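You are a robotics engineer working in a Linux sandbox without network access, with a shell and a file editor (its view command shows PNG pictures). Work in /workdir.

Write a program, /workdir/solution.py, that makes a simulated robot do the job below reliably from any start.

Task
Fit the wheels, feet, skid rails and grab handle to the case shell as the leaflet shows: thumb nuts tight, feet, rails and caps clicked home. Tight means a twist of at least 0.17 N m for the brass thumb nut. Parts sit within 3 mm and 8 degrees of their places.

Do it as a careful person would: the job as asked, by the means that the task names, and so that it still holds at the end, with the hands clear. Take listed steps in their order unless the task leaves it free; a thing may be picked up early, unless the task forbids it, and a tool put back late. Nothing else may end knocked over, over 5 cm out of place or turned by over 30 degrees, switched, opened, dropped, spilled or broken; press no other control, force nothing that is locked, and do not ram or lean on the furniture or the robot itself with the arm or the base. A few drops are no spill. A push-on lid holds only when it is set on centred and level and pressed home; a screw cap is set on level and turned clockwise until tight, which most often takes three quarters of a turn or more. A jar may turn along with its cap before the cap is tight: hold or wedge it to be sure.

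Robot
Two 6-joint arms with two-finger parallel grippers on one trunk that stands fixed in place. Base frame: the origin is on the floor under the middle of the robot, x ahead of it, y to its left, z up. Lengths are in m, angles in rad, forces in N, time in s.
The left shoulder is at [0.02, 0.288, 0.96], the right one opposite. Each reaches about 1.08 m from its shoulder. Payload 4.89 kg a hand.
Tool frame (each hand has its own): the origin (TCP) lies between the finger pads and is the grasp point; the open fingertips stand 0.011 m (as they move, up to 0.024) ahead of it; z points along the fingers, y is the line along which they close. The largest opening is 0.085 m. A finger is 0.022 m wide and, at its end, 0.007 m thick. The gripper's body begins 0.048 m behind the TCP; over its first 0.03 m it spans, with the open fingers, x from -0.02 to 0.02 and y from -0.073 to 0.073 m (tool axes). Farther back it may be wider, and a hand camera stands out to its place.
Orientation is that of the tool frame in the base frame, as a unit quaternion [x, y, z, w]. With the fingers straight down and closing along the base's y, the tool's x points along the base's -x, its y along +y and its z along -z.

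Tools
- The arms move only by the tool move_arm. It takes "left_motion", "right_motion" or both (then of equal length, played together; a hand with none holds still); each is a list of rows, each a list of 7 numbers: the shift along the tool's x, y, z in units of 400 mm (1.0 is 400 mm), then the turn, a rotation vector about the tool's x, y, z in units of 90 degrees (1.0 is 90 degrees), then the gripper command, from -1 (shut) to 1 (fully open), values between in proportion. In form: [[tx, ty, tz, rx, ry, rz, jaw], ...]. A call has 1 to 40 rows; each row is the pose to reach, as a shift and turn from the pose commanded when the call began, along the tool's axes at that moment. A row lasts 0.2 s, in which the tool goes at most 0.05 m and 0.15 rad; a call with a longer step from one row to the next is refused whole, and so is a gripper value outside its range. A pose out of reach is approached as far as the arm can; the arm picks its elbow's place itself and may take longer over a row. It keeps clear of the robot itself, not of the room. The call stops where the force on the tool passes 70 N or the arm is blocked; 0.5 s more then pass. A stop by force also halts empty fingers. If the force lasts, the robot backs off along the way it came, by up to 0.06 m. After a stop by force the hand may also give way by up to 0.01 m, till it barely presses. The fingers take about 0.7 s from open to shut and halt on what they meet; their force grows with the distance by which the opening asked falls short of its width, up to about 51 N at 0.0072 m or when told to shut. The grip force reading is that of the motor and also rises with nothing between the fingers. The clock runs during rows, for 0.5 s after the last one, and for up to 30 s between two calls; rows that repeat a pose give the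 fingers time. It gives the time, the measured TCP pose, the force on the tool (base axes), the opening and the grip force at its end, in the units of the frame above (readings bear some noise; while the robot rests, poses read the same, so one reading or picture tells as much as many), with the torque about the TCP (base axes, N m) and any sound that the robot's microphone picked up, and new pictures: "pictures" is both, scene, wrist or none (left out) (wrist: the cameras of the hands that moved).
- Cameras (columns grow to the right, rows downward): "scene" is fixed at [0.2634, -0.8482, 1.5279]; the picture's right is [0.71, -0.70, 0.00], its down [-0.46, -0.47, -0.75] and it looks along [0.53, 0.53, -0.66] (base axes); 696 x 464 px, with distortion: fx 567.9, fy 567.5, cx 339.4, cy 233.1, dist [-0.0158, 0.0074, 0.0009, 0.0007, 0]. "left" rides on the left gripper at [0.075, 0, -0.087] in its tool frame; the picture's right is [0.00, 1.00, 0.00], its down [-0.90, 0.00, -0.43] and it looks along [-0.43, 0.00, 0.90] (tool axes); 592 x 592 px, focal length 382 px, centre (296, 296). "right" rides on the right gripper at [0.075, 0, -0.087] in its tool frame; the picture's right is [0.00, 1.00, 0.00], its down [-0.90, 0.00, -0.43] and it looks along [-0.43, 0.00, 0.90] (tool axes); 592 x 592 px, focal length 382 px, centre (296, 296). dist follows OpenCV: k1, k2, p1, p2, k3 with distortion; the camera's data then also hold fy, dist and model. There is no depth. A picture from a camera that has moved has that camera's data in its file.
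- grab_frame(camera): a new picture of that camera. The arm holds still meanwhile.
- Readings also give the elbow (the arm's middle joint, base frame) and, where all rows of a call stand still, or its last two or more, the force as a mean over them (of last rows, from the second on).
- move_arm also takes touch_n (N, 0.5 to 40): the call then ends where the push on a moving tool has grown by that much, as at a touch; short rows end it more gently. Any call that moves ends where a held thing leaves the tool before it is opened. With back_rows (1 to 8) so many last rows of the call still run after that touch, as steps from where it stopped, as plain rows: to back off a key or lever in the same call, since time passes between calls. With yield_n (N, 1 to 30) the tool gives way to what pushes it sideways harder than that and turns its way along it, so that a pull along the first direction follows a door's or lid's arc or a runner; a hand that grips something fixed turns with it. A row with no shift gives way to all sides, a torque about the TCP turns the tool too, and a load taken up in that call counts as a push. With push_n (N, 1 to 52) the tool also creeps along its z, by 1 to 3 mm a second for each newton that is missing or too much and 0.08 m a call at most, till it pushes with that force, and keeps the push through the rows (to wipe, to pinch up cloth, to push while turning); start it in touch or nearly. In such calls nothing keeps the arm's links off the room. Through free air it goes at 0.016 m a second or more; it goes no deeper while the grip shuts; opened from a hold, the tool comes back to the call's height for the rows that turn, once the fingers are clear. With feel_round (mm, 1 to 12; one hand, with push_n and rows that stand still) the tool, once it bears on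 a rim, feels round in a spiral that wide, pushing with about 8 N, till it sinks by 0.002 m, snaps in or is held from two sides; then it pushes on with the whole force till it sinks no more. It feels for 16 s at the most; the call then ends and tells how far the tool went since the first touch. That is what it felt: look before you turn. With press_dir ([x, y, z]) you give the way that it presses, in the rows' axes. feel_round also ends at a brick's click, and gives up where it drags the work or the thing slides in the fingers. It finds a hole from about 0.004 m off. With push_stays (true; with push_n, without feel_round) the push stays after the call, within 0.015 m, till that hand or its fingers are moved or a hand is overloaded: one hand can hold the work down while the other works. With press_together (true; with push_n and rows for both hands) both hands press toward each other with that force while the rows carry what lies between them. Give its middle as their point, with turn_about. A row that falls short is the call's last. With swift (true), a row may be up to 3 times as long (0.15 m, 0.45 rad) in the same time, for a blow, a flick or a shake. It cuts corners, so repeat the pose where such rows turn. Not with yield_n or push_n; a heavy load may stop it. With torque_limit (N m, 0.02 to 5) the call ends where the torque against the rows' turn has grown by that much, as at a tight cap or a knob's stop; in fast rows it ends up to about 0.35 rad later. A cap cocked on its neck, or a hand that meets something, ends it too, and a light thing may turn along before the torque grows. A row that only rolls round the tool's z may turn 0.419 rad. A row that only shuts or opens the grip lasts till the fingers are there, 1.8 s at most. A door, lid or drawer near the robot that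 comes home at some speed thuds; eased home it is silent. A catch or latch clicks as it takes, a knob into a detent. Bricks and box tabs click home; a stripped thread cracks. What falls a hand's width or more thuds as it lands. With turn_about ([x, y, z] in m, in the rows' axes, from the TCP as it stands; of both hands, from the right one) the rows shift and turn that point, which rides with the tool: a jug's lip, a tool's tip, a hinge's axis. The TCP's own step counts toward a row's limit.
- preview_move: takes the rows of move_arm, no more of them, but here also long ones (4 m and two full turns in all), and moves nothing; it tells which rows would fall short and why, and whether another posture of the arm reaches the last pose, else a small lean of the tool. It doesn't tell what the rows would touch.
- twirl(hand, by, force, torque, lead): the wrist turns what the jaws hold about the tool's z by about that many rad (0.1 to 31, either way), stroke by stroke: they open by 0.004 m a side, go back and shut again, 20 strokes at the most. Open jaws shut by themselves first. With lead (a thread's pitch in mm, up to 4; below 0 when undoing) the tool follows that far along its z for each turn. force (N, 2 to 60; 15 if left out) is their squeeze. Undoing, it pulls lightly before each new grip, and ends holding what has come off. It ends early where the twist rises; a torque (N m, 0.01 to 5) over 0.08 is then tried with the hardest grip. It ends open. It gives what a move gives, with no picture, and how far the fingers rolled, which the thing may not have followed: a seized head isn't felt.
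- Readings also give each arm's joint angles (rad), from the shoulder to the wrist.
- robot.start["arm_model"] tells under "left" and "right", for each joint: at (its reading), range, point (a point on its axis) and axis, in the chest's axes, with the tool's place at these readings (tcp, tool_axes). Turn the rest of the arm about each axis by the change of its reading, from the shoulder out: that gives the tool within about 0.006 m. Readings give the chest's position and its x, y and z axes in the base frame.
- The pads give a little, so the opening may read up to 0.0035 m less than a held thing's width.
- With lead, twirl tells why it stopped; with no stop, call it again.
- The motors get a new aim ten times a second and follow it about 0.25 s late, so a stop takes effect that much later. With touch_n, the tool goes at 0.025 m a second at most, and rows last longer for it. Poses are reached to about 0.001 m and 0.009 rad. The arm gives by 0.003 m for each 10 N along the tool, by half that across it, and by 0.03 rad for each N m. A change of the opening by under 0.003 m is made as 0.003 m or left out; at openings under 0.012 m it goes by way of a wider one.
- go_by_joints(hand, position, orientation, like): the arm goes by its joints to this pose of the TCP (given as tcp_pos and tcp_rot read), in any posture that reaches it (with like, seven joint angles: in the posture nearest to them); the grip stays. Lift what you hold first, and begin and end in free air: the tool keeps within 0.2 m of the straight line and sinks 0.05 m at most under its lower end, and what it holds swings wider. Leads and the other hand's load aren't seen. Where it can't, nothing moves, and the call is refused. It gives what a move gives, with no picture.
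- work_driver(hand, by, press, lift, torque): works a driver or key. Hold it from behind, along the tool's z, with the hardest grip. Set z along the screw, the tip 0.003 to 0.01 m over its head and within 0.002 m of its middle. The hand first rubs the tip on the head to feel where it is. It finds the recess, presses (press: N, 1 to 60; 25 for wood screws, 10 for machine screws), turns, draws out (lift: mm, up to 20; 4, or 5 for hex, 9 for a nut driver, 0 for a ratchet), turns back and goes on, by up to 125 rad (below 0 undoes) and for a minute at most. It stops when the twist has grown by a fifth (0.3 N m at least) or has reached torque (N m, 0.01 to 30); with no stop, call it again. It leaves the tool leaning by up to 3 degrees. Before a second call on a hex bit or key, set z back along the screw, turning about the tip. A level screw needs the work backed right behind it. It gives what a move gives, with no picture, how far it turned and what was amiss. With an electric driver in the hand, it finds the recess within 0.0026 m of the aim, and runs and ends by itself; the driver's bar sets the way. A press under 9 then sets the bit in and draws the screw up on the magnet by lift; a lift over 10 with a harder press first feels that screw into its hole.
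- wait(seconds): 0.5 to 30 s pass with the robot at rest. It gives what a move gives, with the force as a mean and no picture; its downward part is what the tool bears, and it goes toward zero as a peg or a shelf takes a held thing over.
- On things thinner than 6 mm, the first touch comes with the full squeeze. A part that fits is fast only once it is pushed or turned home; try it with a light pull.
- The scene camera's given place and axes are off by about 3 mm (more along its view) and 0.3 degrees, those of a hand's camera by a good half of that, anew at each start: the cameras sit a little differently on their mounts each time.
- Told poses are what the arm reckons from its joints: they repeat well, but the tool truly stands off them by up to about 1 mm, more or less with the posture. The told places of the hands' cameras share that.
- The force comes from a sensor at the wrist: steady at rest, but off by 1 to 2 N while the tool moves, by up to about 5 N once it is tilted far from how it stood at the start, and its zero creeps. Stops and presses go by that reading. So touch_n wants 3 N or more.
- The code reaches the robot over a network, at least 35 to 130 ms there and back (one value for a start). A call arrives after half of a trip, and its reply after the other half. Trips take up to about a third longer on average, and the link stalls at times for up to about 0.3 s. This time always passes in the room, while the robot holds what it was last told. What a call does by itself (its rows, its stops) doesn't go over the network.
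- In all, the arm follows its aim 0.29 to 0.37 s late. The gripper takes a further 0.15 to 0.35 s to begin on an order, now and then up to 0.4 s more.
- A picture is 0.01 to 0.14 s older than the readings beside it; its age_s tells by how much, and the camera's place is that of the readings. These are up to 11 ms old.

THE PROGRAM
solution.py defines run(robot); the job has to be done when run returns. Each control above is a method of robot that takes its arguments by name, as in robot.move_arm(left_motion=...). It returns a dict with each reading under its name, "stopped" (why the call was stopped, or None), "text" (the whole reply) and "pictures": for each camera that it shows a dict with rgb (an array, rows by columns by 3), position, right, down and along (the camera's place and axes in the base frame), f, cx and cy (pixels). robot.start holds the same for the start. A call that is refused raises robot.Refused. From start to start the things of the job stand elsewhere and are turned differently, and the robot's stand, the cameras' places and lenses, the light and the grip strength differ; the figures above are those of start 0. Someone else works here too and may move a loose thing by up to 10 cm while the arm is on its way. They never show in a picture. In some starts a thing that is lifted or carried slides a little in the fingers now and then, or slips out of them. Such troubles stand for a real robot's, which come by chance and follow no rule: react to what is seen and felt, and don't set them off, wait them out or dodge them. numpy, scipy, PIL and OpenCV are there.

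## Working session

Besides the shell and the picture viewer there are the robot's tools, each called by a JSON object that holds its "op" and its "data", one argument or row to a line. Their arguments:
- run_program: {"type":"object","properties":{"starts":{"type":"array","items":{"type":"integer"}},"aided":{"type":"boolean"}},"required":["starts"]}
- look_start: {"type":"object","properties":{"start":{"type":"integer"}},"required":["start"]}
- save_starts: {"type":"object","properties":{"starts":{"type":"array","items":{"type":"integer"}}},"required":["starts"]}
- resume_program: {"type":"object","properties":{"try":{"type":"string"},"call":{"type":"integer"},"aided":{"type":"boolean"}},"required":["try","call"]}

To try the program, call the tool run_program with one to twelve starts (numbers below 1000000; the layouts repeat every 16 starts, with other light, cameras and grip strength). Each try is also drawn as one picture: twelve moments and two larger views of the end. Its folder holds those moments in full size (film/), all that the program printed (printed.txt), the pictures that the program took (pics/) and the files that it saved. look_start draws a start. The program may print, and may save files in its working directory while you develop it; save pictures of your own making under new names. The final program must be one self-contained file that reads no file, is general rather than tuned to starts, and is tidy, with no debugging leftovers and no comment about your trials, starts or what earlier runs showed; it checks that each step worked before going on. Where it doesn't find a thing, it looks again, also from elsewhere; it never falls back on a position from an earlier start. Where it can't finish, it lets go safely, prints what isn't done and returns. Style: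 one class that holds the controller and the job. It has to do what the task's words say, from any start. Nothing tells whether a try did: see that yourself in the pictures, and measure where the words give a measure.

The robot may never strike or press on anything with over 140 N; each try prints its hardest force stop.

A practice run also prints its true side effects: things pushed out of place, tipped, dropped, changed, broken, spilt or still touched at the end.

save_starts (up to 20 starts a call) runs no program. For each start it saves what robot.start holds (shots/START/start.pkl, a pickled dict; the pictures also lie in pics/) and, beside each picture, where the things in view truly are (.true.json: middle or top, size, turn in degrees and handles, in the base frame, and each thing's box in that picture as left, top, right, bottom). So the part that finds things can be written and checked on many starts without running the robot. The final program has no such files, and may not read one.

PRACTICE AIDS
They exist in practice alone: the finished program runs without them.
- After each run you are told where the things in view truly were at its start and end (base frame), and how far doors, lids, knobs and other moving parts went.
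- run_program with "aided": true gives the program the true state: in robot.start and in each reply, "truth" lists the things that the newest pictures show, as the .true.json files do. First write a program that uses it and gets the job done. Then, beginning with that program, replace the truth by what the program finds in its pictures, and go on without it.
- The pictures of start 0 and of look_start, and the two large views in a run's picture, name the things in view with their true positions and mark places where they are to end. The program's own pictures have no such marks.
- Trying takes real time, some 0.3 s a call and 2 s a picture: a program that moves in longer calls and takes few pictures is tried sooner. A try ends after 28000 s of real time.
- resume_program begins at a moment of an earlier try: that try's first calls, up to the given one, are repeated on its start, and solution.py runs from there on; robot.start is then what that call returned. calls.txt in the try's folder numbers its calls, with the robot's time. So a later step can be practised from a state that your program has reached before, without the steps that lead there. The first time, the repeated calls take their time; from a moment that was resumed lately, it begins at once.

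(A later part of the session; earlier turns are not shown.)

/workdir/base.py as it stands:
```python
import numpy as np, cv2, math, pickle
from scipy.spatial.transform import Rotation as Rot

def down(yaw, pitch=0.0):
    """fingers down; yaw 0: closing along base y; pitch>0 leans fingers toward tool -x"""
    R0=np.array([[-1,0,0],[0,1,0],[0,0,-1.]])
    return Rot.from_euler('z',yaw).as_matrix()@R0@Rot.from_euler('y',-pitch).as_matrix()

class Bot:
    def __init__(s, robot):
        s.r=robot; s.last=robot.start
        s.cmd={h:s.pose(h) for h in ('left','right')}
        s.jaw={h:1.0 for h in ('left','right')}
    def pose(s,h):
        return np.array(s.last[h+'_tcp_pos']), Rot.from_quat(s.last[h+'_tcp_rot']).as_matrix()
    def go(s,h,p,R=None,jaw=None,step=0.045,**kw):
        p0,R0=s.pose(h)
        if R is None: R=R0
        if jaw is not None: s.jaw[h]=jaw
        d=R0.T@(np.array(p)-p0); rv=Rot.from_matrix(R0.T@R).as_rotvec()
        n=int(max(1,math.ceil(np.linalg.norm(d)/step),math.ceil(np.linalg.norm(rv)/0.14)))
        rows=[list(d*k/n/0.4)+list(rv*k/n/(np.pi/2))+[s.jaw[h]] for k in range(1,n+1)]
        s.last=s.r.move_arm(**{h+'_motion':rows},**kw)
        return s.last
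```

View /workdir/v/a.png

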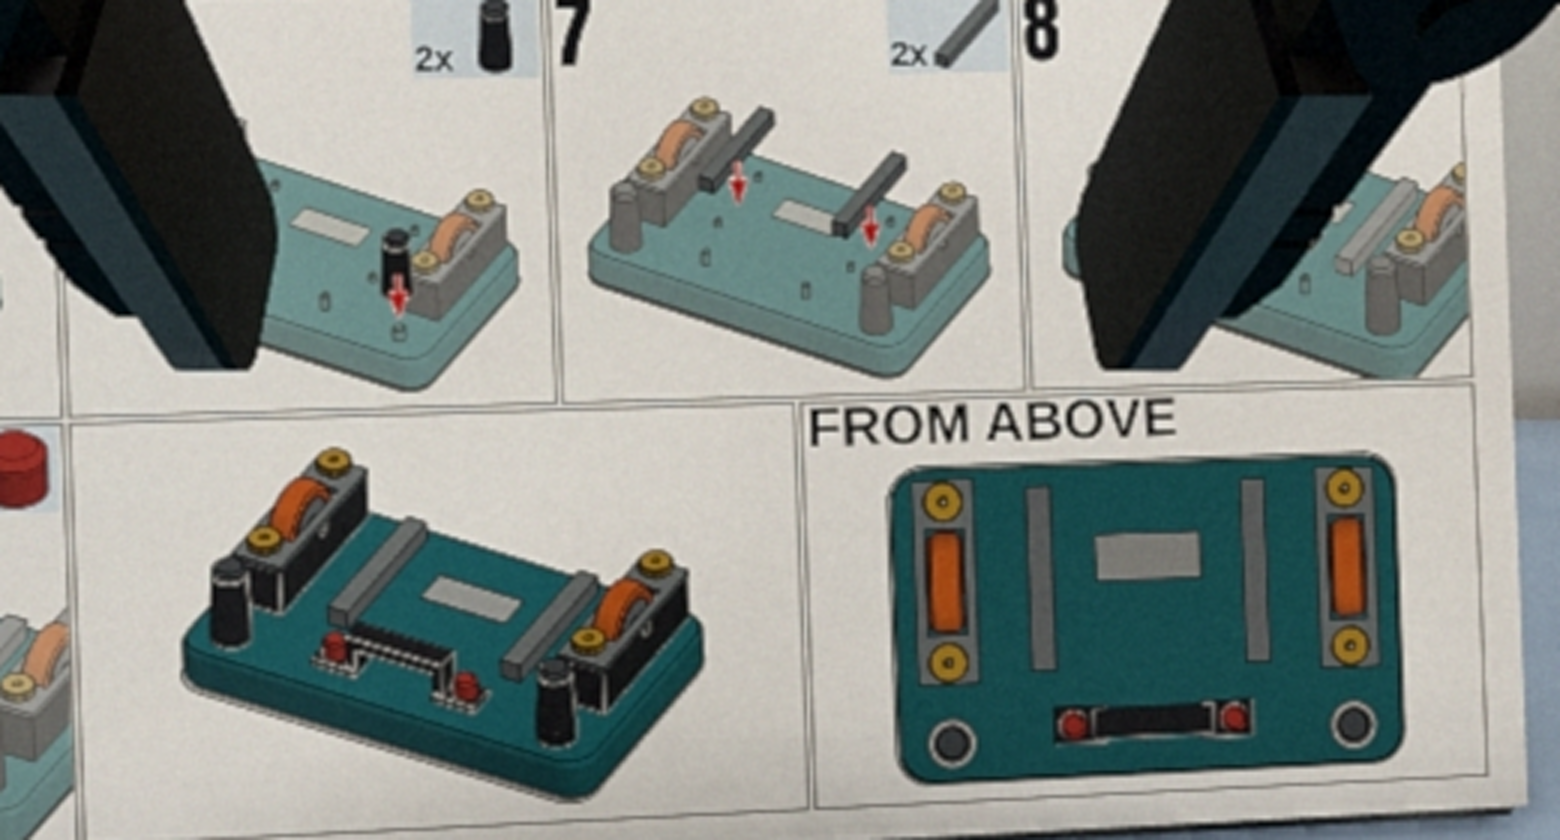

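```bash
cd /workdir; cat > kin_test.py <<'EOF'
import pickle,numpy as np
from scipy.spatial.transform import Rotation as Rot
np.set_printoptions(precision=4,suppress=True)
def fk(m,q):
    R=np.eye(3);t=np.zeros(3);pts=[];axs=[]
    for a,p,q0,qq in zip(m['axis'],m['point'],m['at'],q):
        a=np.array(a);p=np.array(p)
        pts.append(R@p+t);axs.append(R@a)
        if np.linalg.norm(a)<.5: continue
        r=Rot.from_rotvec(a/np.linalg.norm(a)*(qq-q0)).as_matrix()
        t=R@(p-r@p)+t;R=R@r
    return R@np.array(m['tcp'])+t,R@np.array(m['tool_axes']).T,np.array(pts),np.array(axs)
for i in (0,1,7):
  s=pickle.load(open(f'shots/{i}/start.pkl','rb'))
  for h in ('left','right'):
    m=s['arm_model'][h]
    p,R,pts,axs=fk(m,[0]*7)
    print(i,h,p,'\n',R,'\n',np.hstack([pts,axs]))
EOF
python3 kin_test.py
```

```text
0 left [0.16  0.044 0.817] 
 [[-1.      0.     -0.    ]
 [ 0.      0.0001 -1.    ]
 [-0.     -1.     -0.0001]] 
 [[ 0.06    0.42    0.      0.      0.     -1.    ]
 [ 0.06    0.282   0.      0.      1.      0.    ]
 [ 0.06    0.282   0.      0.      0.      0.    ]
 [ 0.06    0.413   0.425   0.      1.     -0.    ]
 [ 0.06    0.413   0.817  -0.     -1.      0.    ]
 [ 0.06    0.286   0.817   1.     -0.      0.0001]
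 [ 0.16    0.186   0.8171  0.      1.      0.0001]]
0 right [ 0.1601 -0.044   0.817 ] 
 [[-1.     -0.0001 -0.0001]
 [-0.0001  0.0001  1.    ]
 [-0.0001  1.     -0.0001]] 
 [[ 0.06   -0.42    0.      0.      0.      1.    ]
 [ 0.06   -0.282   0.     -0.0001  1.      0.    ]
 [ 0.06   -0.282  -0.      0.      0.      0.    ]
 [ 0.0601 -0.413   0.425  -0.0001  1.      0.    ]
 [ 0.0602 -0.413   0.817   0.0001 -1.     -0.    ]
 [ 0.0601 -0.286   0.817  -1.     -0.0001 -0.0001]
 [ 0.1602 -0.1861  0.817  -0.0001  1.     -0.0001]]
1 left [0.1601 0.044  0.8171] 
 [[-1.     -0.0001  0.    ]
 [-0.     -0.0001 -1.    ]
 [ 0.0001 -1.      0.0001]] 
 [[ 0.06    0.42    0.      0.      0.     -1.    ]
 [ 0.06    0.282   0.      0.      1.      0.    ]
 [ 0.06    0.282   0.      0.      0.      0.    ]
 [ 0.0601  0.413   0.425   0.      1.     -0.    ]
 [ 0.0601  0.413   0.817  -0.     -1.      0.    ]
 [ 0.0601  0.286   0.817   1.     -0.     -0.0002]
 [ 0.16    0.186   0.817  -0.      1.     -0.0001]]
1 right [ 0.16   -0.0441  0.817 ] 
 [[-1.     -0.0001 -0.    ]
 [-0.     -0.0001  1.    ]
 [-0.0001  1.      0.0001]] 
 [[ 0.06   -0.42    0.      0.      0.      1.    ]
 [ 0.06   -0.282   0.      0.      1.      0.    ]
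 [ 0.06   -0.282   0.      0.      0.      0.    ]
 [ 0.06   -0.413   0.425   0.      1.     -0.    ]
 [ 0.06   -0.413   0.8169 -0.     -1.      0.    ]
 [ 0.0601 -0.286   0.8169 -1.      0.     -0.    ]
 [ 0.1601 -0.1861  0.8171 -0.      1.      0.0001]]
7 left [0.1599 0.0439 0.8169] 
 [[-1.     -0.     -0.0001]
 [ 0.0001  0.     -1.    ]
 [ 0.     -1.     -0.    ]] 
 [[ 0.06    0.42    0.      0.      0.     -1.    ]
 [ 0.06    0.282   0.      0.      1.      0.    ]
 [ 0.06    0.282   0.      0.      0.      0.    ]
 [ 0.06    0.413   0.425   0.      1.      0.    ]
 [ 0.06    0.413   0.817  -0.     -1.      0.    ]
 [ 0.06    0.2859  0.817   1.     -0.     -0.    ]
 [ 0.16    0.1859  0.817   0.0001  1.      0.    ]]
7 right [ 0.16   -0.044   0.8169] 
 [[-1.     -0.0002  0.0001]
 [ 0.0001  0.0001  1.    ]
 [-0.0002  1.     -0.0001]] 
 [[ 0.06   -0.42    0.      0.      0.      1.    ]
 [ 0.06   -0.282   0.      0.0001  1.      0.    ]
 [ 0.06   -0.282   0.      0.      0.      0.    ]
 [ 0.06   -0.413   0.425   0.0001  1.      0.    ]
 [ 0.06   -0.413   0.817  -0.0001 -1.      0.    ]
 [ 0.06   -0.2859  0.817  -1.0001  0.0001 -0.0002]
 [ 0.16   -0.186   0.817   0.0001  1.     -0.0001]]
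```

```bash
cd /workdir; cat >> base.py <<'EOF'

def ik(hand,p,R):
    p=np.array(p,float)-[0,0,0.96]
    if hand=='left':
        M=np.diag([1,-1,1.]); p=M@p; R=M@R@M
    z=R[:,2]; w=p-0.242*z-[0.06,-0.42,0]
    rho=math.hypot(w[0],w[1])
    if rho<0.2: return None
    q1=math.atan2(w[1],w[0])-math.asin(0.134/rho)
    r=np.array([math.cos(q1),math.sin(q1),0]); n=np.array([-r[1],r[0],0])
    u=np.cross(z,n); s5=np.linalg.norm(u); u/=s5
    q5=math.atan2(s5,z@n)
    c=w-0.1*u; a,b=c@r,c[2]; L=math.hypot(a,b)
    k=(L*L-0.425**2-0.392**2)/(2*0.425*0.392)
    if abs(k)>1: return None
    q3=math.acos(k); q2=math.atan2(a,b)-math.atan2(0.392*math.sin(q3),0.425+0.392*k)
    q4=q2+q3-math.atan2(-u[2],u@r)
    q6=math.atan2(np.cross(-u,R[:,0])@z,-u@R[:,0])
    return np.array([q1,q2,q3,q4,q5,q6])

def view_pose(pt,dist,R,row=230):
    d=np.array([-0.43,0,0.903])+np.array([-0.903,0,-0.43])*(row-296)/382
    d/=np.linalg.norm(d)
    return np.array(pt)-R@(np.array([0.075,0,-0.087])+dist*d)
EOF
cat > t.py <<'EOF'
from base import *
for i in (0,1):
  s=pickle.load(open(f'shots/{i}/start.pkl','rb'))
  for h in ('left','right'):
    print(ik(h,s[h+'_tcp_pos'],Rot.from_quat(s[h+'_tcp_rot']).as_matrix()).round(3),s[h+'_joint angles'])
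print(ik('right',[1.0203, -0.0801, 0.8916],Rot.from_quat([-0.002, 0.955, 0.0, 0.295]).as_matrix()).round(3),[0.239, 1.286, 0.0, 0.396, 2.267, 1.702, 0.195])
EOF
python3 t.py
cat base.py > solution.py; cat >> solution.py <<'EOF'
def run(robot):
    b=Bot(robot)
    log=[]
    def snap(h,name,pt,dist,yaw,pitch):
        R=down(yaw,pitch); p=view_pose(pt,dist,R)
        q=ik(h,p,R)
        if q is None or q[2]<0.15 or abs(q[5])>2.9 or p[2]<0.80:
            print('skip',name,yaw,pitch,p,q); return
        cur=b.pose(h)[0]
        r=b.go(h,p,R,pictures='wrist')
        log.append((name,h,r['pictures'][h],b.pose(h)))
        print(name,h,yaw,pitch,p.round(3),r['stopped'])
    for name,pt in (('housing',[0.716,0.251,0.779]),('rail',[0.773,0.353,0.756])):
        for yaw,pitch in ((0.4,-0.3),(0.4,0.4),(1.9,0.4),(-1.1,0.4)):
            snap('left',name,pt,0.2,yaw,pitch)
    for yaw,pitch in ((0,0.3),(-0.6,0.5),(0.6,0.5)):
        snap('left','keeper',[0.95,0.11,0.76],0.22,yaw,pitch)
    b.go('left',[0.55,0.4,1.0],down(0))
    for pt,dist in (([0.907,-0.183,0.78],0.3),([0.88,-0.28,0.78],0.24),([0.88,-0.09,0.78],0.24),([0.96,-0.28,0.79],0.22),([0.96,-0.09,0.79],0.22)):
        for yaw,pitch in ((0,0.1),(0.7,0.5),(-0.6,0.5)):
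            snap('right','shell',pt,dist,yaw,pitch)
    for yaw,pitch in ((-0.1,0.2),(-0.1,0.6),(0.7,0.6),(-0.9,0.6)):
        snap('right','wheel',[0.95,-0.47,0.78],0.24,yaw,pitch)
    for name,pt in (('foot',[0.75,-0.462,0.755]),('handle',[0.667,-0.395,0.757]),('cap',[0.679,-0.255,0.747]),('nut',[0.681,-0.161,0.746])):
        for yaw,pitch in ((0,-0.3),(0,0.5),(1.5,0.5),(-1.7,0.5)):
            snap('right',name,pt,0.2,yaw,pitch)
    pickle.dump(log,open('log.pkl','wb'))
EOF
```

```text
[0.298 0.141 1.558 1.699 1.571 0.298] [0.298, 0.141, 0.0, 1.559, 1.7, 1.571, 0.298]
[ 0.095 -0.059  1.813  1.753  1.569  0.095] [0.096, -0.059, 0.0, 1.813, 1.754, 1.569, 0.094]
[0.184 0.037 1.761 1.798 1.571 0.184] [0.183, 0.037, 0.0, 1.761, 1.798, 1.571, 0.183]
[-0.946 -0.286  2.158  1.872  1.571 -0.944] [-0.948, -0.286, 0.0, 2.159, 1.871, 1.571, -0.946]
[0.24  1.287 0.394 2.266 1.704 0.196] [0.239, 1.286, 0.0, 0.396, 2.267, 1.702, 0.195]
```

```bash
cd /workdir; sed -i 's/((0,-0.3),(0,0.5),(1.5,0.5),(-1.7,0.5))/((0,-0.3),(1.5,0.5),(0,0.5),(-1.7,0.5))/; s/((0.4,-0.3),(0.4,0.4),(1.9,0.4),(-1.1,0.4))/((0.4,-0.3),(1.9,0.4),(0.4,0.4),(-1.1,0.4))/' solution.py
```

```text
(no output)
```

{"op": "run_program", "data": {
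  "starts": [0]
}}

```text
start 0: the program ran to its end; ended at 130 s after 46 calls; force stops 0; side effects: none; picture: runs/004_start0/film.png
truly, at the start (base frame, m): teal case shell middle [0.907, -0.183, 0.785], turned -93.0 degrees; black wheel housing middle [0.708, 0.015, 0.759], turned -161.0 degrees; orange case wheel middle [0.957, -0.427, 0.78], turned 172.0 degrees; grey axle keeper middle [0.959, 0.15, 0.759], turned -99.0 degrees; black wheel housing middle [0.716, 0.251, 0.759], turned 113.0 degrees; orange case wheel middle [0.945, -0.516, 0.78], turned 172.0 degrees; grey axle keeper middle [0.945, 0.062, 0.759], turned -99.0 degrees; black grab handle middle [0.667, -0.395, 0.757], turned -97.0 degrees; black case foot middle [0.75, -0.462, 0.754], turned -80.0 degrees; grey skid rail middle [0.99, 0.239, 0.748], turned 81.0 degrees; red handle cap middle [0.679, -0.255, 0.747], turned 143.0 degrees; black case foot middle [0.909, -0.697, 0.754], turned -151.0 degrees; grey skid rail middle [0.773, 0.353, 0.748], turned -128.0 degrees; red handle cap middle [0.815, -0.414, 0.747], turned 22.0 degrees; brass thumb nut middle [0.681, -0.161, 0.746], turned -82.0 degrees; brass thumb nut middle [0.861, -0.569, 0.746], turned -159.0 degrees
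truly, at the end (base frame, m): teal case shell middle [0.907, -0.183, 0.785], turned -93.0 degrees; black wheel housing middle [0.708, 0.015, 0.759], turned -161.0 degrees; orange case wheel middle [0.957, -0.427, 0.78], turned 172.0 degrees; grey axle keeper middle [0.959, 0.15, 0.759], turned -99.0 degrees; black wheel housing middle [0.716, 0.251, 0.759], turned 113.0 degrees; orange case wheel middle [0.945, -0.516, 0.78], turned 172.0 degrees; grey axle keeper middle [0.945, 0.062, 0.759], turned -99.0 degrees; black grab handle middle [0.667, -0.395, 0.757], turned -97.0 degrees; black case foot middle [0.75, -0.462, 0.754], turned -80.0 degrees; grey skid rail middle [0.99, 0.239, 0.748], turned 81.0 degrees; red handle cap middle [0.679, -0.255, 0.747], turned 143.0 degrees; black case foot middle [0.909, -0.697, 0.754], turned -151.0 degrees; red handle cap middle [0.815, -0.414, 0.747], turned 22.0 degrees; brass thumb nut middle [0.681, -0.161, 0.746], turned -82.0 degrees; brass thumb nut middle [0.861, -0.569, 0.746], turned -159.0 degrees; brass thumb nut middle [0.829, -0.49, 0.746], turned -80.0 degrees
housing left 0.4 -0.3 [0.763 0.271 0.874] None
housing left 1.9 0.4 [0.723 0.23  0.884] None
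housing left 0.4 0.4 [0.696 0.243 0.884] None
housing left -1.1 0.4 [0.706 0.27  0.884] None
rail left 0.4 -0.3 [0.82  0.373 0.851] None
rail left 1.9 0.4 [0.78  0.332 0.861] None
rail left 0.4 0.4 [0.753 0.345 0.861] None
rail left -1.1 0.4 [0.763 0.372 0.861] None
keeper left 0 0.3 [0.928 0.11  0.884] None
keeper left -0.6 0.5 [0.912 0.136 0.877] None
keeper left 0.6 0.5 [0.912 0.084 0.877] None
shell right 0 0.1 [ 0.881 -0.183  0.98 ] None
shell right 0.7 0.5 [ 0.829 -0.249  0.954] None
shell right -0.6 0.5 [ 0.823 -0.125  0.954] None
shell right 0 0.1 [ 0.876 -0.28   0.924] None
shell right 0.7 0.5 [ 0.834 -0.319  0.911] None
shell right -0.6 0.5 [ 0.83  -0.246  0.911] None
shell right 0 0.1 [ 0.876 -0.09   0.924] None
shell right 0.7 0.5 [ 0.834 -0.129  0.911] None
shell right -0.6 0.5 [ 0.83  -0.056  0.911] None
shell right 0 0.1 [ 0.963 -0.28   0.916] None
shell right 0.7 0.5 [ 0.925 -0.31   0.907] None
shell right -0.6 0.5 [ 0.922 -0.254  0.907] None
skip shell 0 0.1 [ 0.96307215 -0.09        0.91576783] None
shell right 0.7 0.5 [ 0.925 -0.12   0.907] None
shell right -0.6 0.5 [ 0.922 -0.064  0.907] None
wheel right -0.1 0.2 [ 0.931 -0.468  0.923] None
wheel right -0.1 0.6 [ 0.877 -0.463  0.905] None
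wheel right 0.7 0.6 [ 0.894 -0.517  0.905] None
wheel right -0.9 0.6 [ 0.905 -0.413  0.905] None
foot right 0 -0.3 [ 0.801 -0.462  0.85 ] None
foot right 1.5 0.5 [ 0.748 -0.494  0.858] None
foot right 0 0.5 [ 0.718 -0.462  0.858] None
foot right -1.7 0.5 [ 0.754 -0.43   0.858] None
handle right 0 -0.3 [ 0.718 -0.395  0.852] None
handle right 1.5 0.5 [ 0.665 -0.427  0.86 ] None
handle right 0 0.5 [ 0.635 -0.395  0.86 ] None
handle right -1.7 0.5 [ 0.671 -0.363  0.86 ] None
cap right 0 -0.3 [ 0.73  -0.255  0.842] None
cap right 1.5 0.5 [ 0.677 -0.287  0.85 ] None
cap right 0 0.5 [ 0.647 -0.255  0.85 ] None
cap right -1.7 0.5 [ 0.683 -0.223  0.85 ] None
nut right 0 -0.3 [ 0.732 -0.161  0.841] None
nut right 1.5 0.5 [ 0.679 -0.193  0.849] None
nut right 0 0.5 [ 0.649 -0.161  0.849] None
nut right -1.7 0.5 [ 0.685 -0.129  0.849] None
```

```bash
cd /workdir; ls runs/004_start0; cat > vt.py <<'EOF'
import cv2,numpy as np,pickle
def sheet(ims,cols,fn,scale=1,gamma=1.0):
    out=[]
    for k,i in enumerate(ims):
        i=np.ascontiguousarray(i)
        if gamma!=1: i=(255*(i/255.)**gamma).astype(np.uint8)
        if scale!=1: i=cv2.resize(i,None,fx=scale,fy=scale,interpolation=cv2.INTER_CUBIC if scale>1 else cv2.INTER_AREA)
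        out.append(i)
    H=max(i.shape[0] for i in out);W=max(i.shape[1] for i in out)
    out=[np.pad(i,((0,H-i.shape[0]),(0,W-i.shape[1]),(0,0))) for i in out]
    while len(out)%cols: out.append(out[0]*0)
    im=np.vstack([np.hstack(out[r:r+cols]) for r in range(0,len(out),cols)])
    cv2.imwrite(fn,im[:,:,::-1])
EOF
python3 -c "
from vt import *
L=pickle.load(open('runs/004_start0/log.pkl','rb'))
for i,l in enumerate(L): print(i,l[0],end='; ')
sheet([l[2]['rgb'][50:420,110:480] for l in L[0:4]],2,'v/a.png',1.8,0.55)
sheet([l[2]['rgb'][50:420,110:480] for l in L[4:8]]+[l[2]['rgb'][50:420,110:480] for l in L[8:10]],3,'v/b.png',1.4,0.8)
"
```

```text
calls.txt
film
film.png
log.pkl
pics
printed.txt
solution.py
0 housing; 1 housing; 2 housing; 3 housing; 4 rail; 5 rail; 6 rail; 7 rail; 8 keeper; 9 keeper; 10 keeper; 11 shell; 12 shell; 13 shell; 14 shell; 15 shell; 16 shell; 17 shell; 18 shell; 19 shell; 20 shell; 21 shell; 22 shell; 23 shell; 24 shell; 25 wheel; 26 wheel; 27 wheel; 28 wheel; 29 foot; 30 foot; 31 foot; 32 foot; 33 handle; 34 handle; 35 handle; 36 handle; 37 cap; 38 cap; 39 cap; 40 cap; 41 nut; 42 nut; 43 nut; 44 nut; 
```

View /workdir/v/a.png

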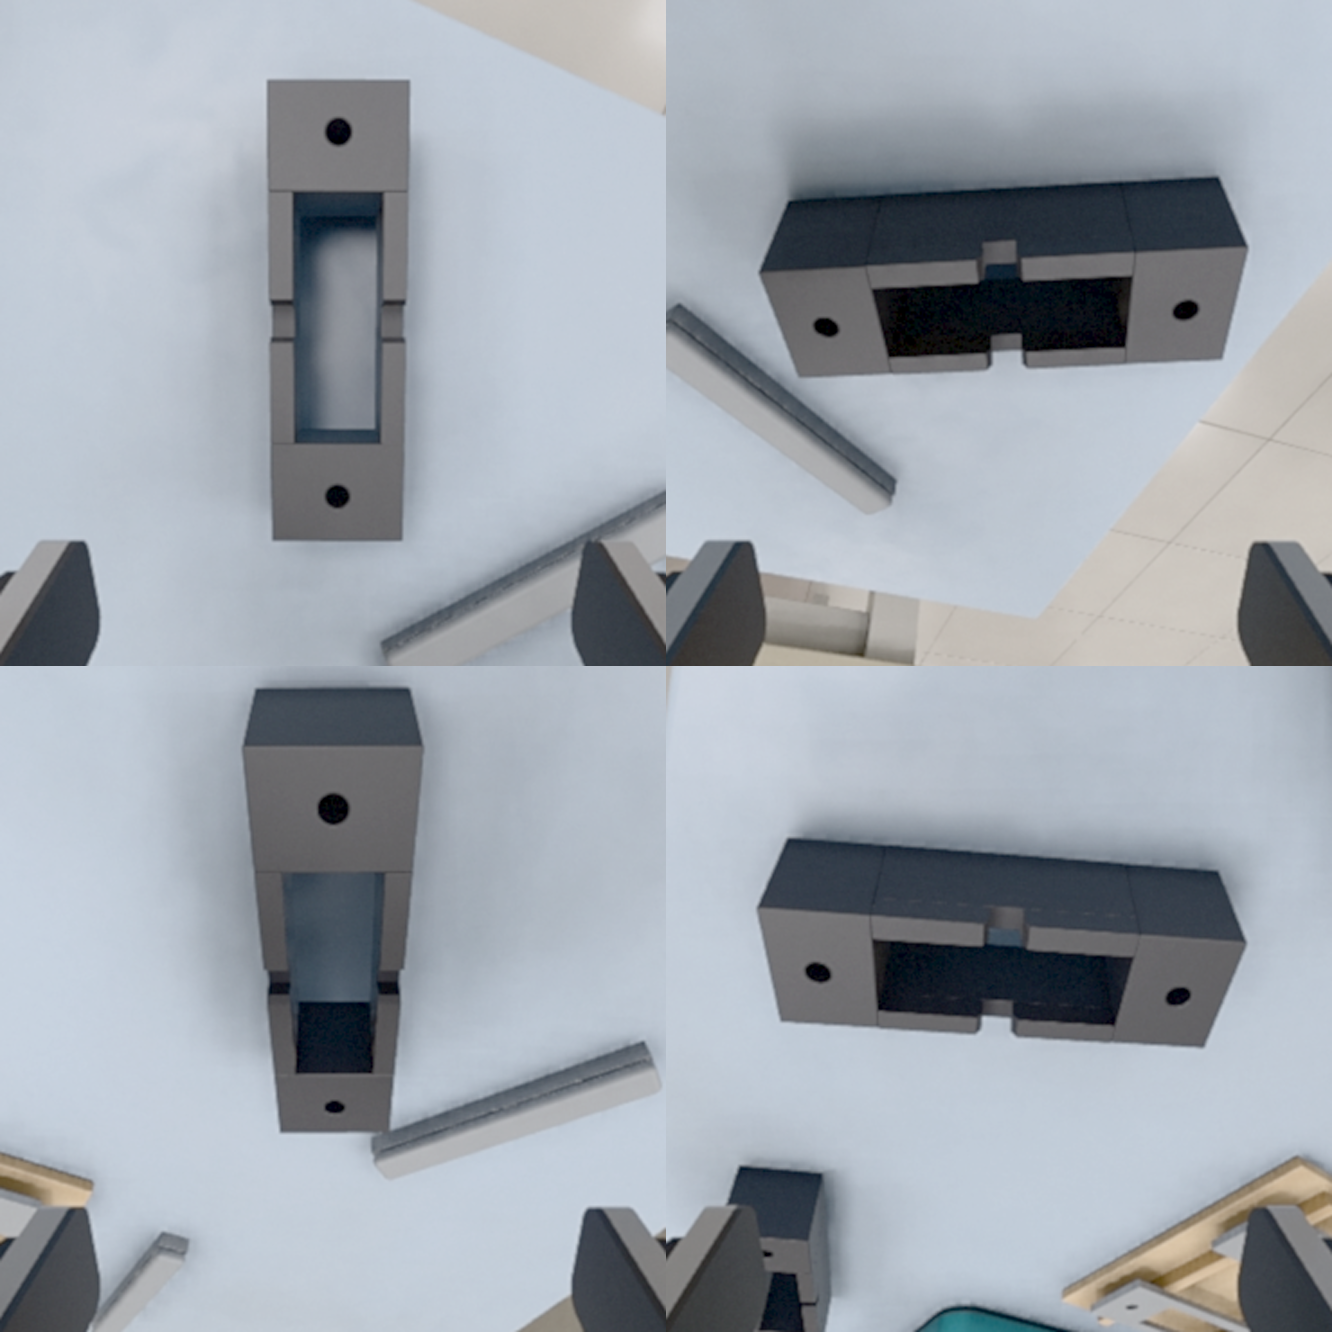

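View /workdir/v/b.png

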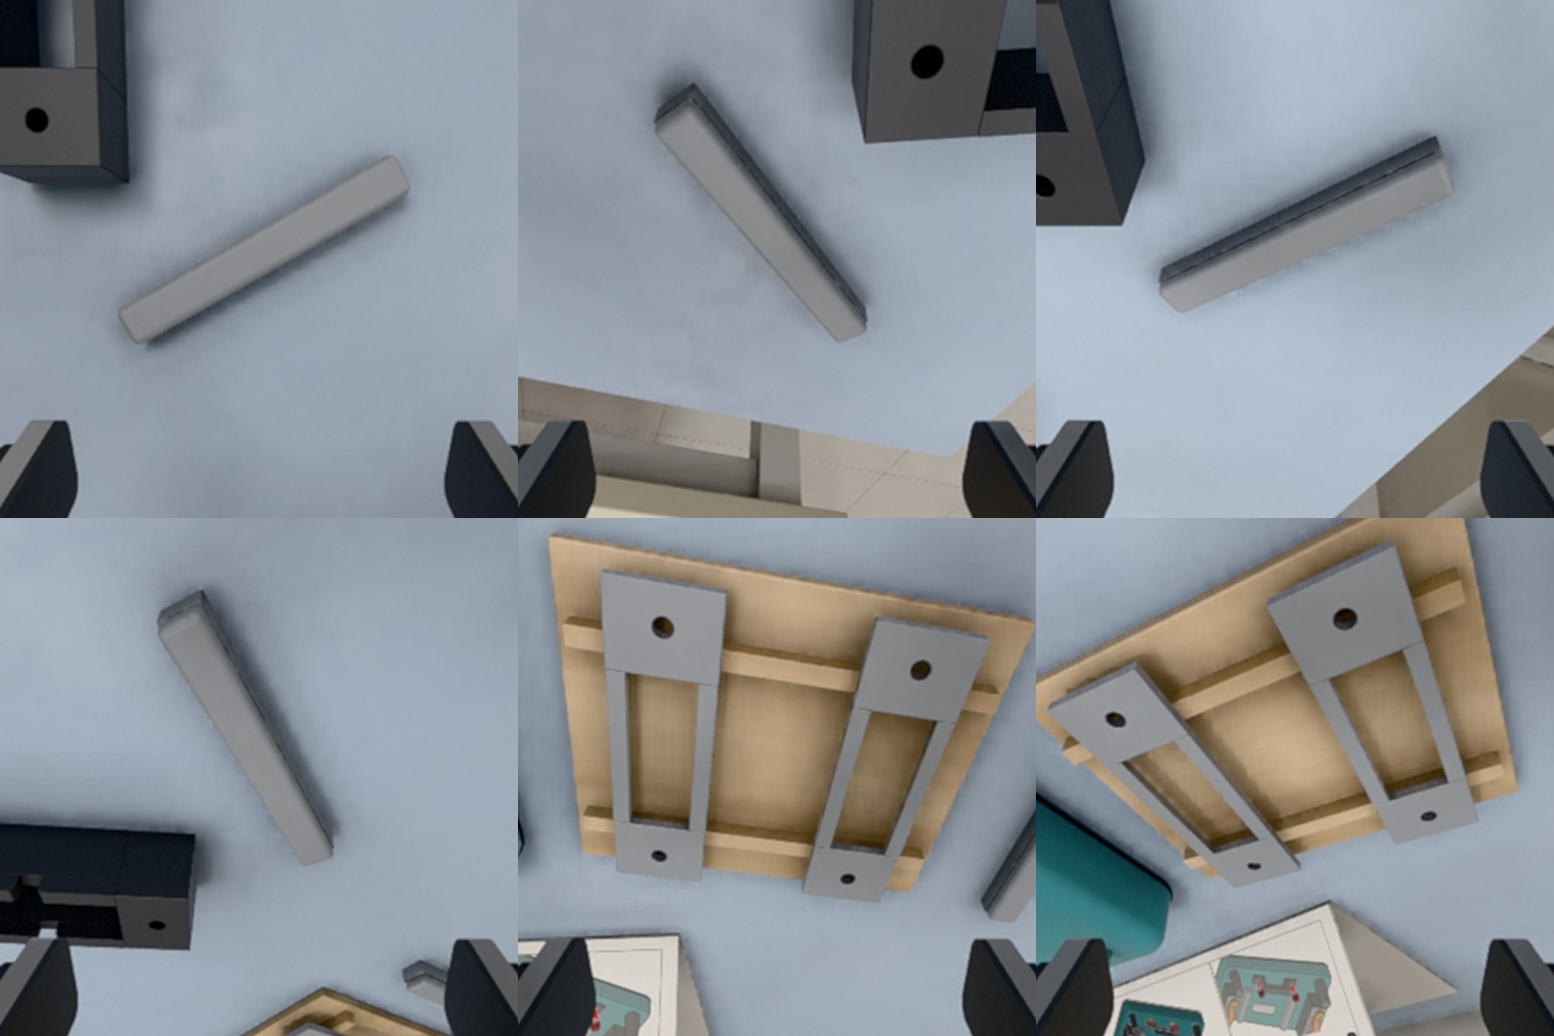

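```bash
cd /workdir; python3 -c "
from vt import *
L=pickle.load(open('runs/004_start0/log.pkl','rb'))
sheet([L[i][2]['rgb'][0:420] for i in (11,14,17,18,20,23)],2,'v/a.png',1.2,0.8)
sheet([l[2]['rgb'][90:370,150:440] for l in L[25:37]],4,'v/b.png',1.4,0.65)
sheet([l[2]['rgb'][180:280,246:346] for l in L[37:45]],4,'v/c.png',3,0.8)
"
```

```text
(no output)
```

View /workdir/v/a.png

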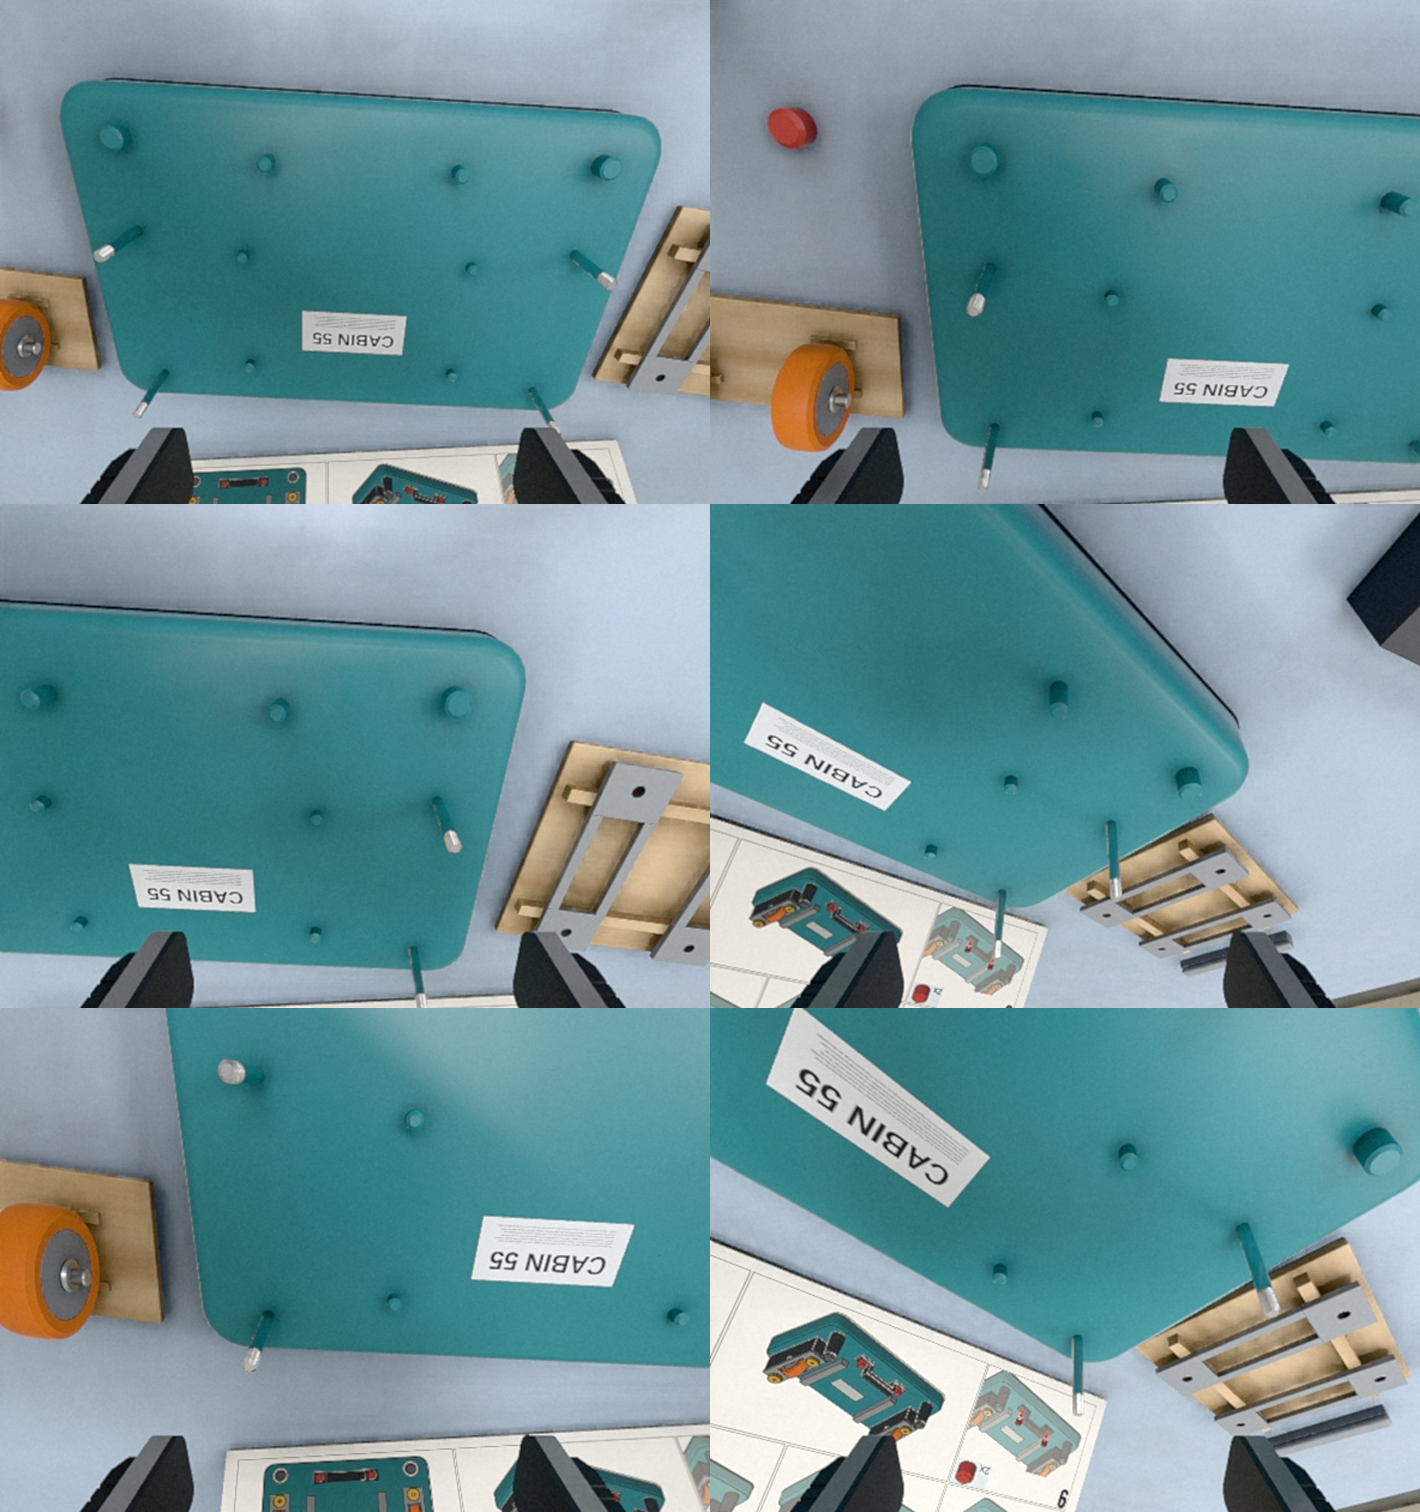

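View /workdir/v/b.png

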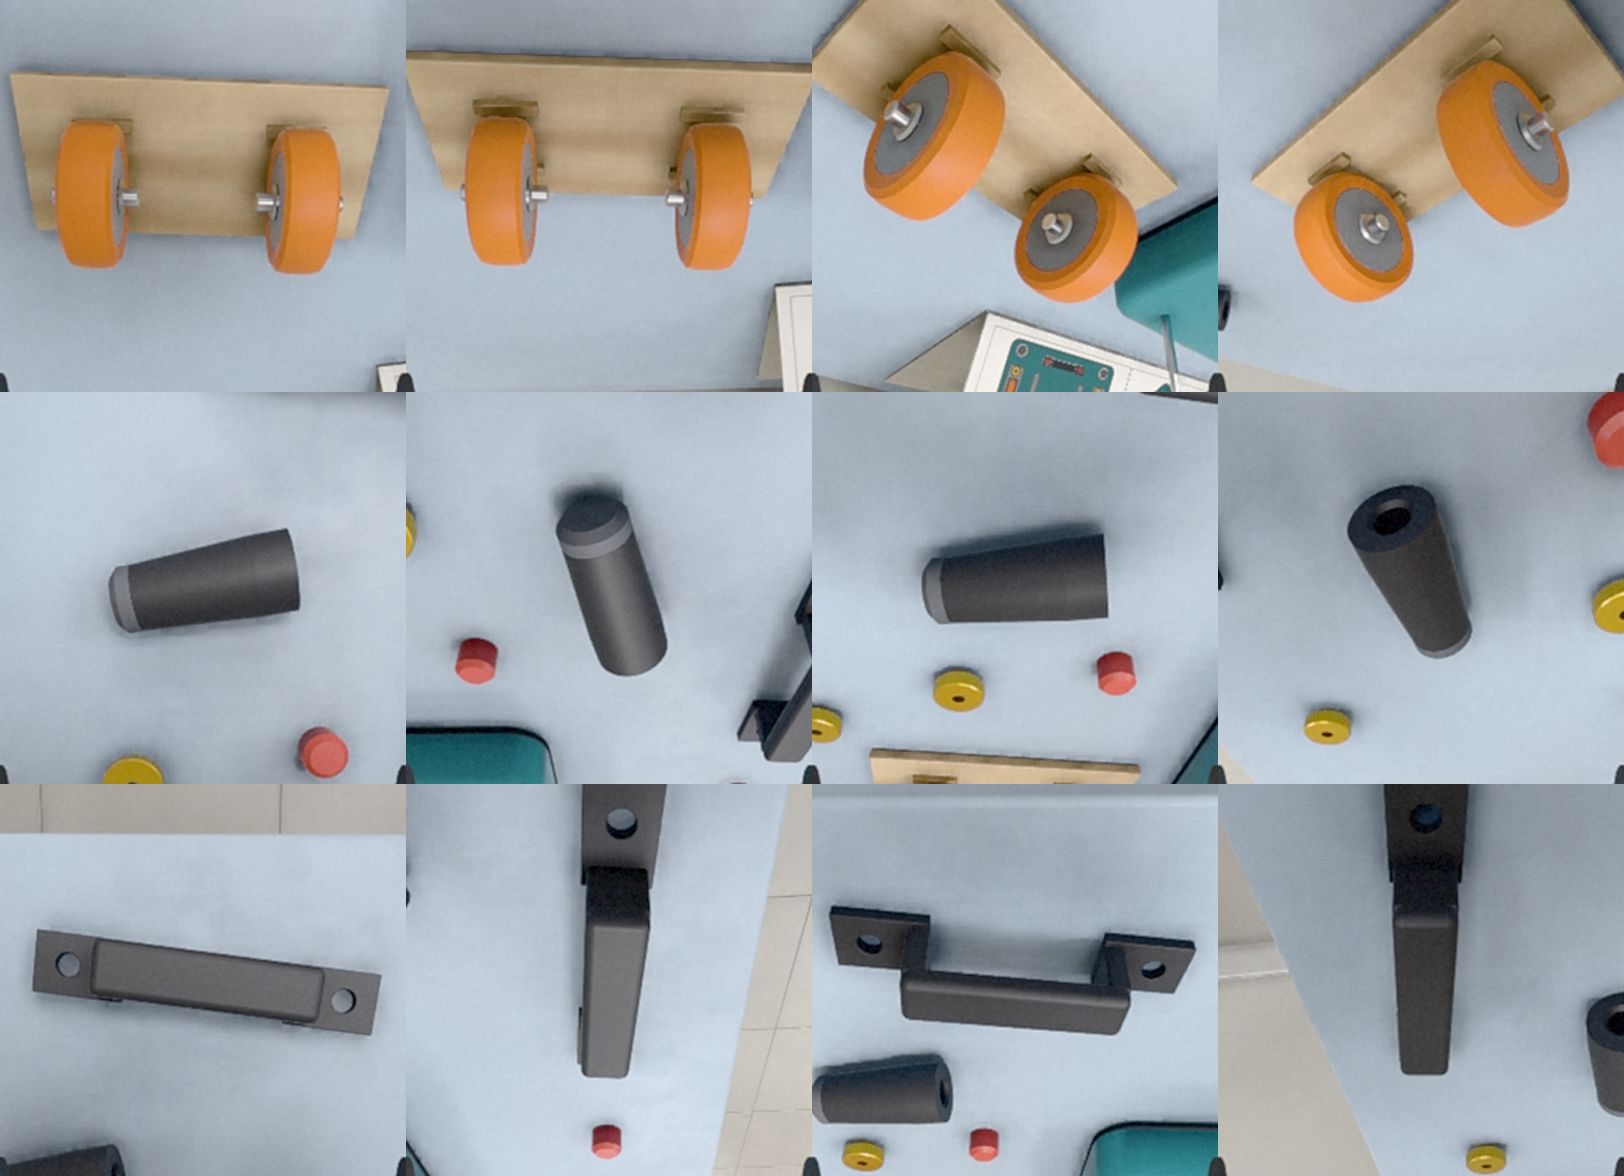

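View /workdir/v/c.png

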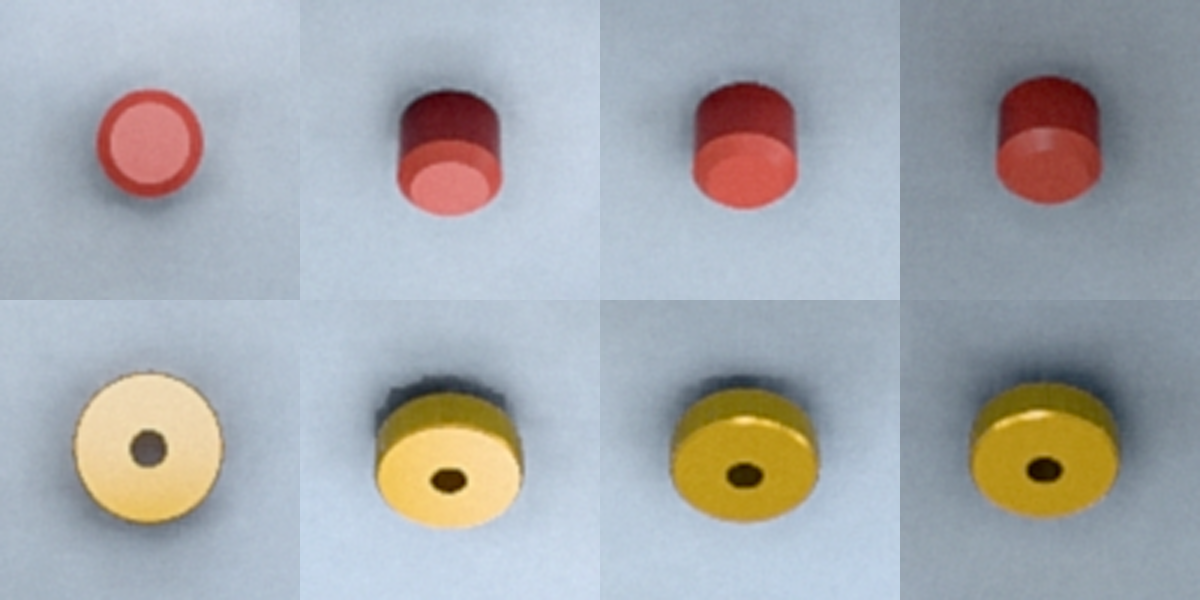

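```bash
cd /workdir; cat > t.py <<'EOF'
from base import *
np.set_printoptions(precision=4,suppress=True)
L=pickle.load(open('runs/004_start0/log.pkl','rb'))
def ray(i,u,v):
    c=L[i][2]; d=np.array(c['along'])+np.array(c['right'])*(u+.5-c['cx'])/c['f']+np.array(c['down'])*(v+.5-c['cy'])/c['f']
    return np.array(c['position']),d/np.linalg.norm(d)
def tri(obs):
    A=np.zeros((3,3));b=np.zeros(3)
    for i,u,v in obs:
        o,d=ray(i,u,v);M=np.eye(3)-np.outer(d,d);A+=M;b+=M@o
    return np.linalg.solve(A,b)
off={11:(0,0),14:(710,0),17:(0,504),18:(710,504),20:(0,1008),23:(710,1008)}
def o(i,x,y): return (i,(x-off[i][0])/1.2,(y-off[i][1])/1.2)
Rs=Rot.from_euler('z',-93,degrees=True).as_matrix()
def loc(p): return Rs.T@(p-[0.907,-0.183,0.74])
F={'lab1':[o(11,303,311),o(14,1167,359),o(17,129,864),o(18,763,703),o(20,484,1217)],
'lab2':[o(11,406,316),o(14,1289,364),o(17,253,870),o(18,910,781),o(20,634,1224),o(23,989,1157)],
'lab3':[o(11,402,355),o(14,1274,406),o(17,256,912),o(18,891,811),o(20,616,1286),o(23,948,1206)],
'lab4':[o(11,302,351),o(14,1160,402),o(17,137,906),o(18,745,741),o(20,471,1279),o(23,766,1083)],
'footL':[o(11,607,168),o(17,458,702),o(18,1190,787),o(23,1384,1160)],
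'footR':[o(11,111,136),o(14,984,159)],
'handL':[o(11,461,175),o(14,1405,206),o(17,277,712),o(18,1060,709)],
'railL1':[o(11,473,270),o(14,1383,313),o(17,316,819),o(18,1011,789),o(23,1129,1163)],
'railL2':[o(11,452,377),o(14,1330,430),o(17,315,938),o(18,931,854),o(23,1000,1280)],
'studL1':[o(11,610,285),o(17,455,847),o(18,1117,895),o(23,1272,1308)],
'studR1':[o(11,100,255),o(14,975,309),o(20,227,1071)],
'studR2':[o(11,138,414),o(14,986,484),o(20,251,1365)],
}
for k,v in F.items(): print(k,loc(tri(v)))
EOF
python3 t.py
```

```text
lab1 [0.0352 0.0256 0.039 ]
lab2 [-0.0353  0.0253  0.039 ]
lab3 [-0.0363  0.0554  0.0393]
lab4 [0.0355 0.0553 0.0396]
footL [-0.1357 -0.0766  0.0497]
footR [ 0.1354 -0.0772  0.0488]
handL [-0.0546 -0.0682  0.0522]
railL1 [-0.0726 -0.0121  0.0456]
railL2 [-0.073   0.0693  0.0446]
studL1 [-0.1366 -0.0233  0.0877]
studR1 [ 0.1359 -0.0242  0.0876]
studR2 [0.1355 0.0816 0.0865]
```

```bash
cd /workdir; python3 -c "
import json,collections
S=collections.defaultdict(collections.Counter)
for i in range(16):
    for c in ['scene','left','right']:
        for t in json.load(open(f'shots/{i}/pics/000_{c}.true.json'))['things']: S[t['name']][(tuple(t['size']),t['tilt'],tuple(t['foot_top_z']),t['centre'][2])]+=1
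for k,v in S.items(): print(k,dict(v))
"
python3 -c "
from vt import *
L=pickle.load(open('runs/004_start0/log.pkl','rb'))
sheet([L[23][2]['rgb'][60:280,400:592],L[20][2]['rgb'][20:240,150:370],L[21][2]['rgb'][100:360,180:400],L[13][2]['rgb'][50:300,0:220],L[27][2]['rgb'][110:330,170:400],L[26][2]['rgb'][130:310,170:420]],3,'v/a.png',2.2,0.8)
"
```

```text
teal case shell {((0.34, 0.204, 0.091), 0, (0.74, 0.83), 0.785): 48}
black wheel housing {((0.04, 0.132, 0.039), 0, (0.74, 0.779), 0.759): 96}
orange case wheel {((0.064, 0.064, 0.038), 90, (0.746, 0.814), 0.78): 96}
grey axle keeper {((0.04, 0.132, 0.005), 0, (0.757, 0.762), 0.759): 96}
black grab handle {((0.134, 0.024, 0.034), 0, (0.74, 0.774), 0.757): 48}
black case foot {((0.03, 0.03, 0.066), 93, (0.737, 0.771), 0.754): 93, ((0.03, 0.03, 0.066), 93, (0.734, 0.773), 0.754): 3}
grey skid rail {((0.016, 0.12, 0.016), 0, (0.74, 0.756), 0.748): 96}
red handle cap {((0.018, 0.018, 0.015), 0, (0.74, 0.755), 0.747): 96}
brass thumb nut {((0.025, 0.024, 0.012), 0, (0.74, 0.752), 0.746): 96}
```

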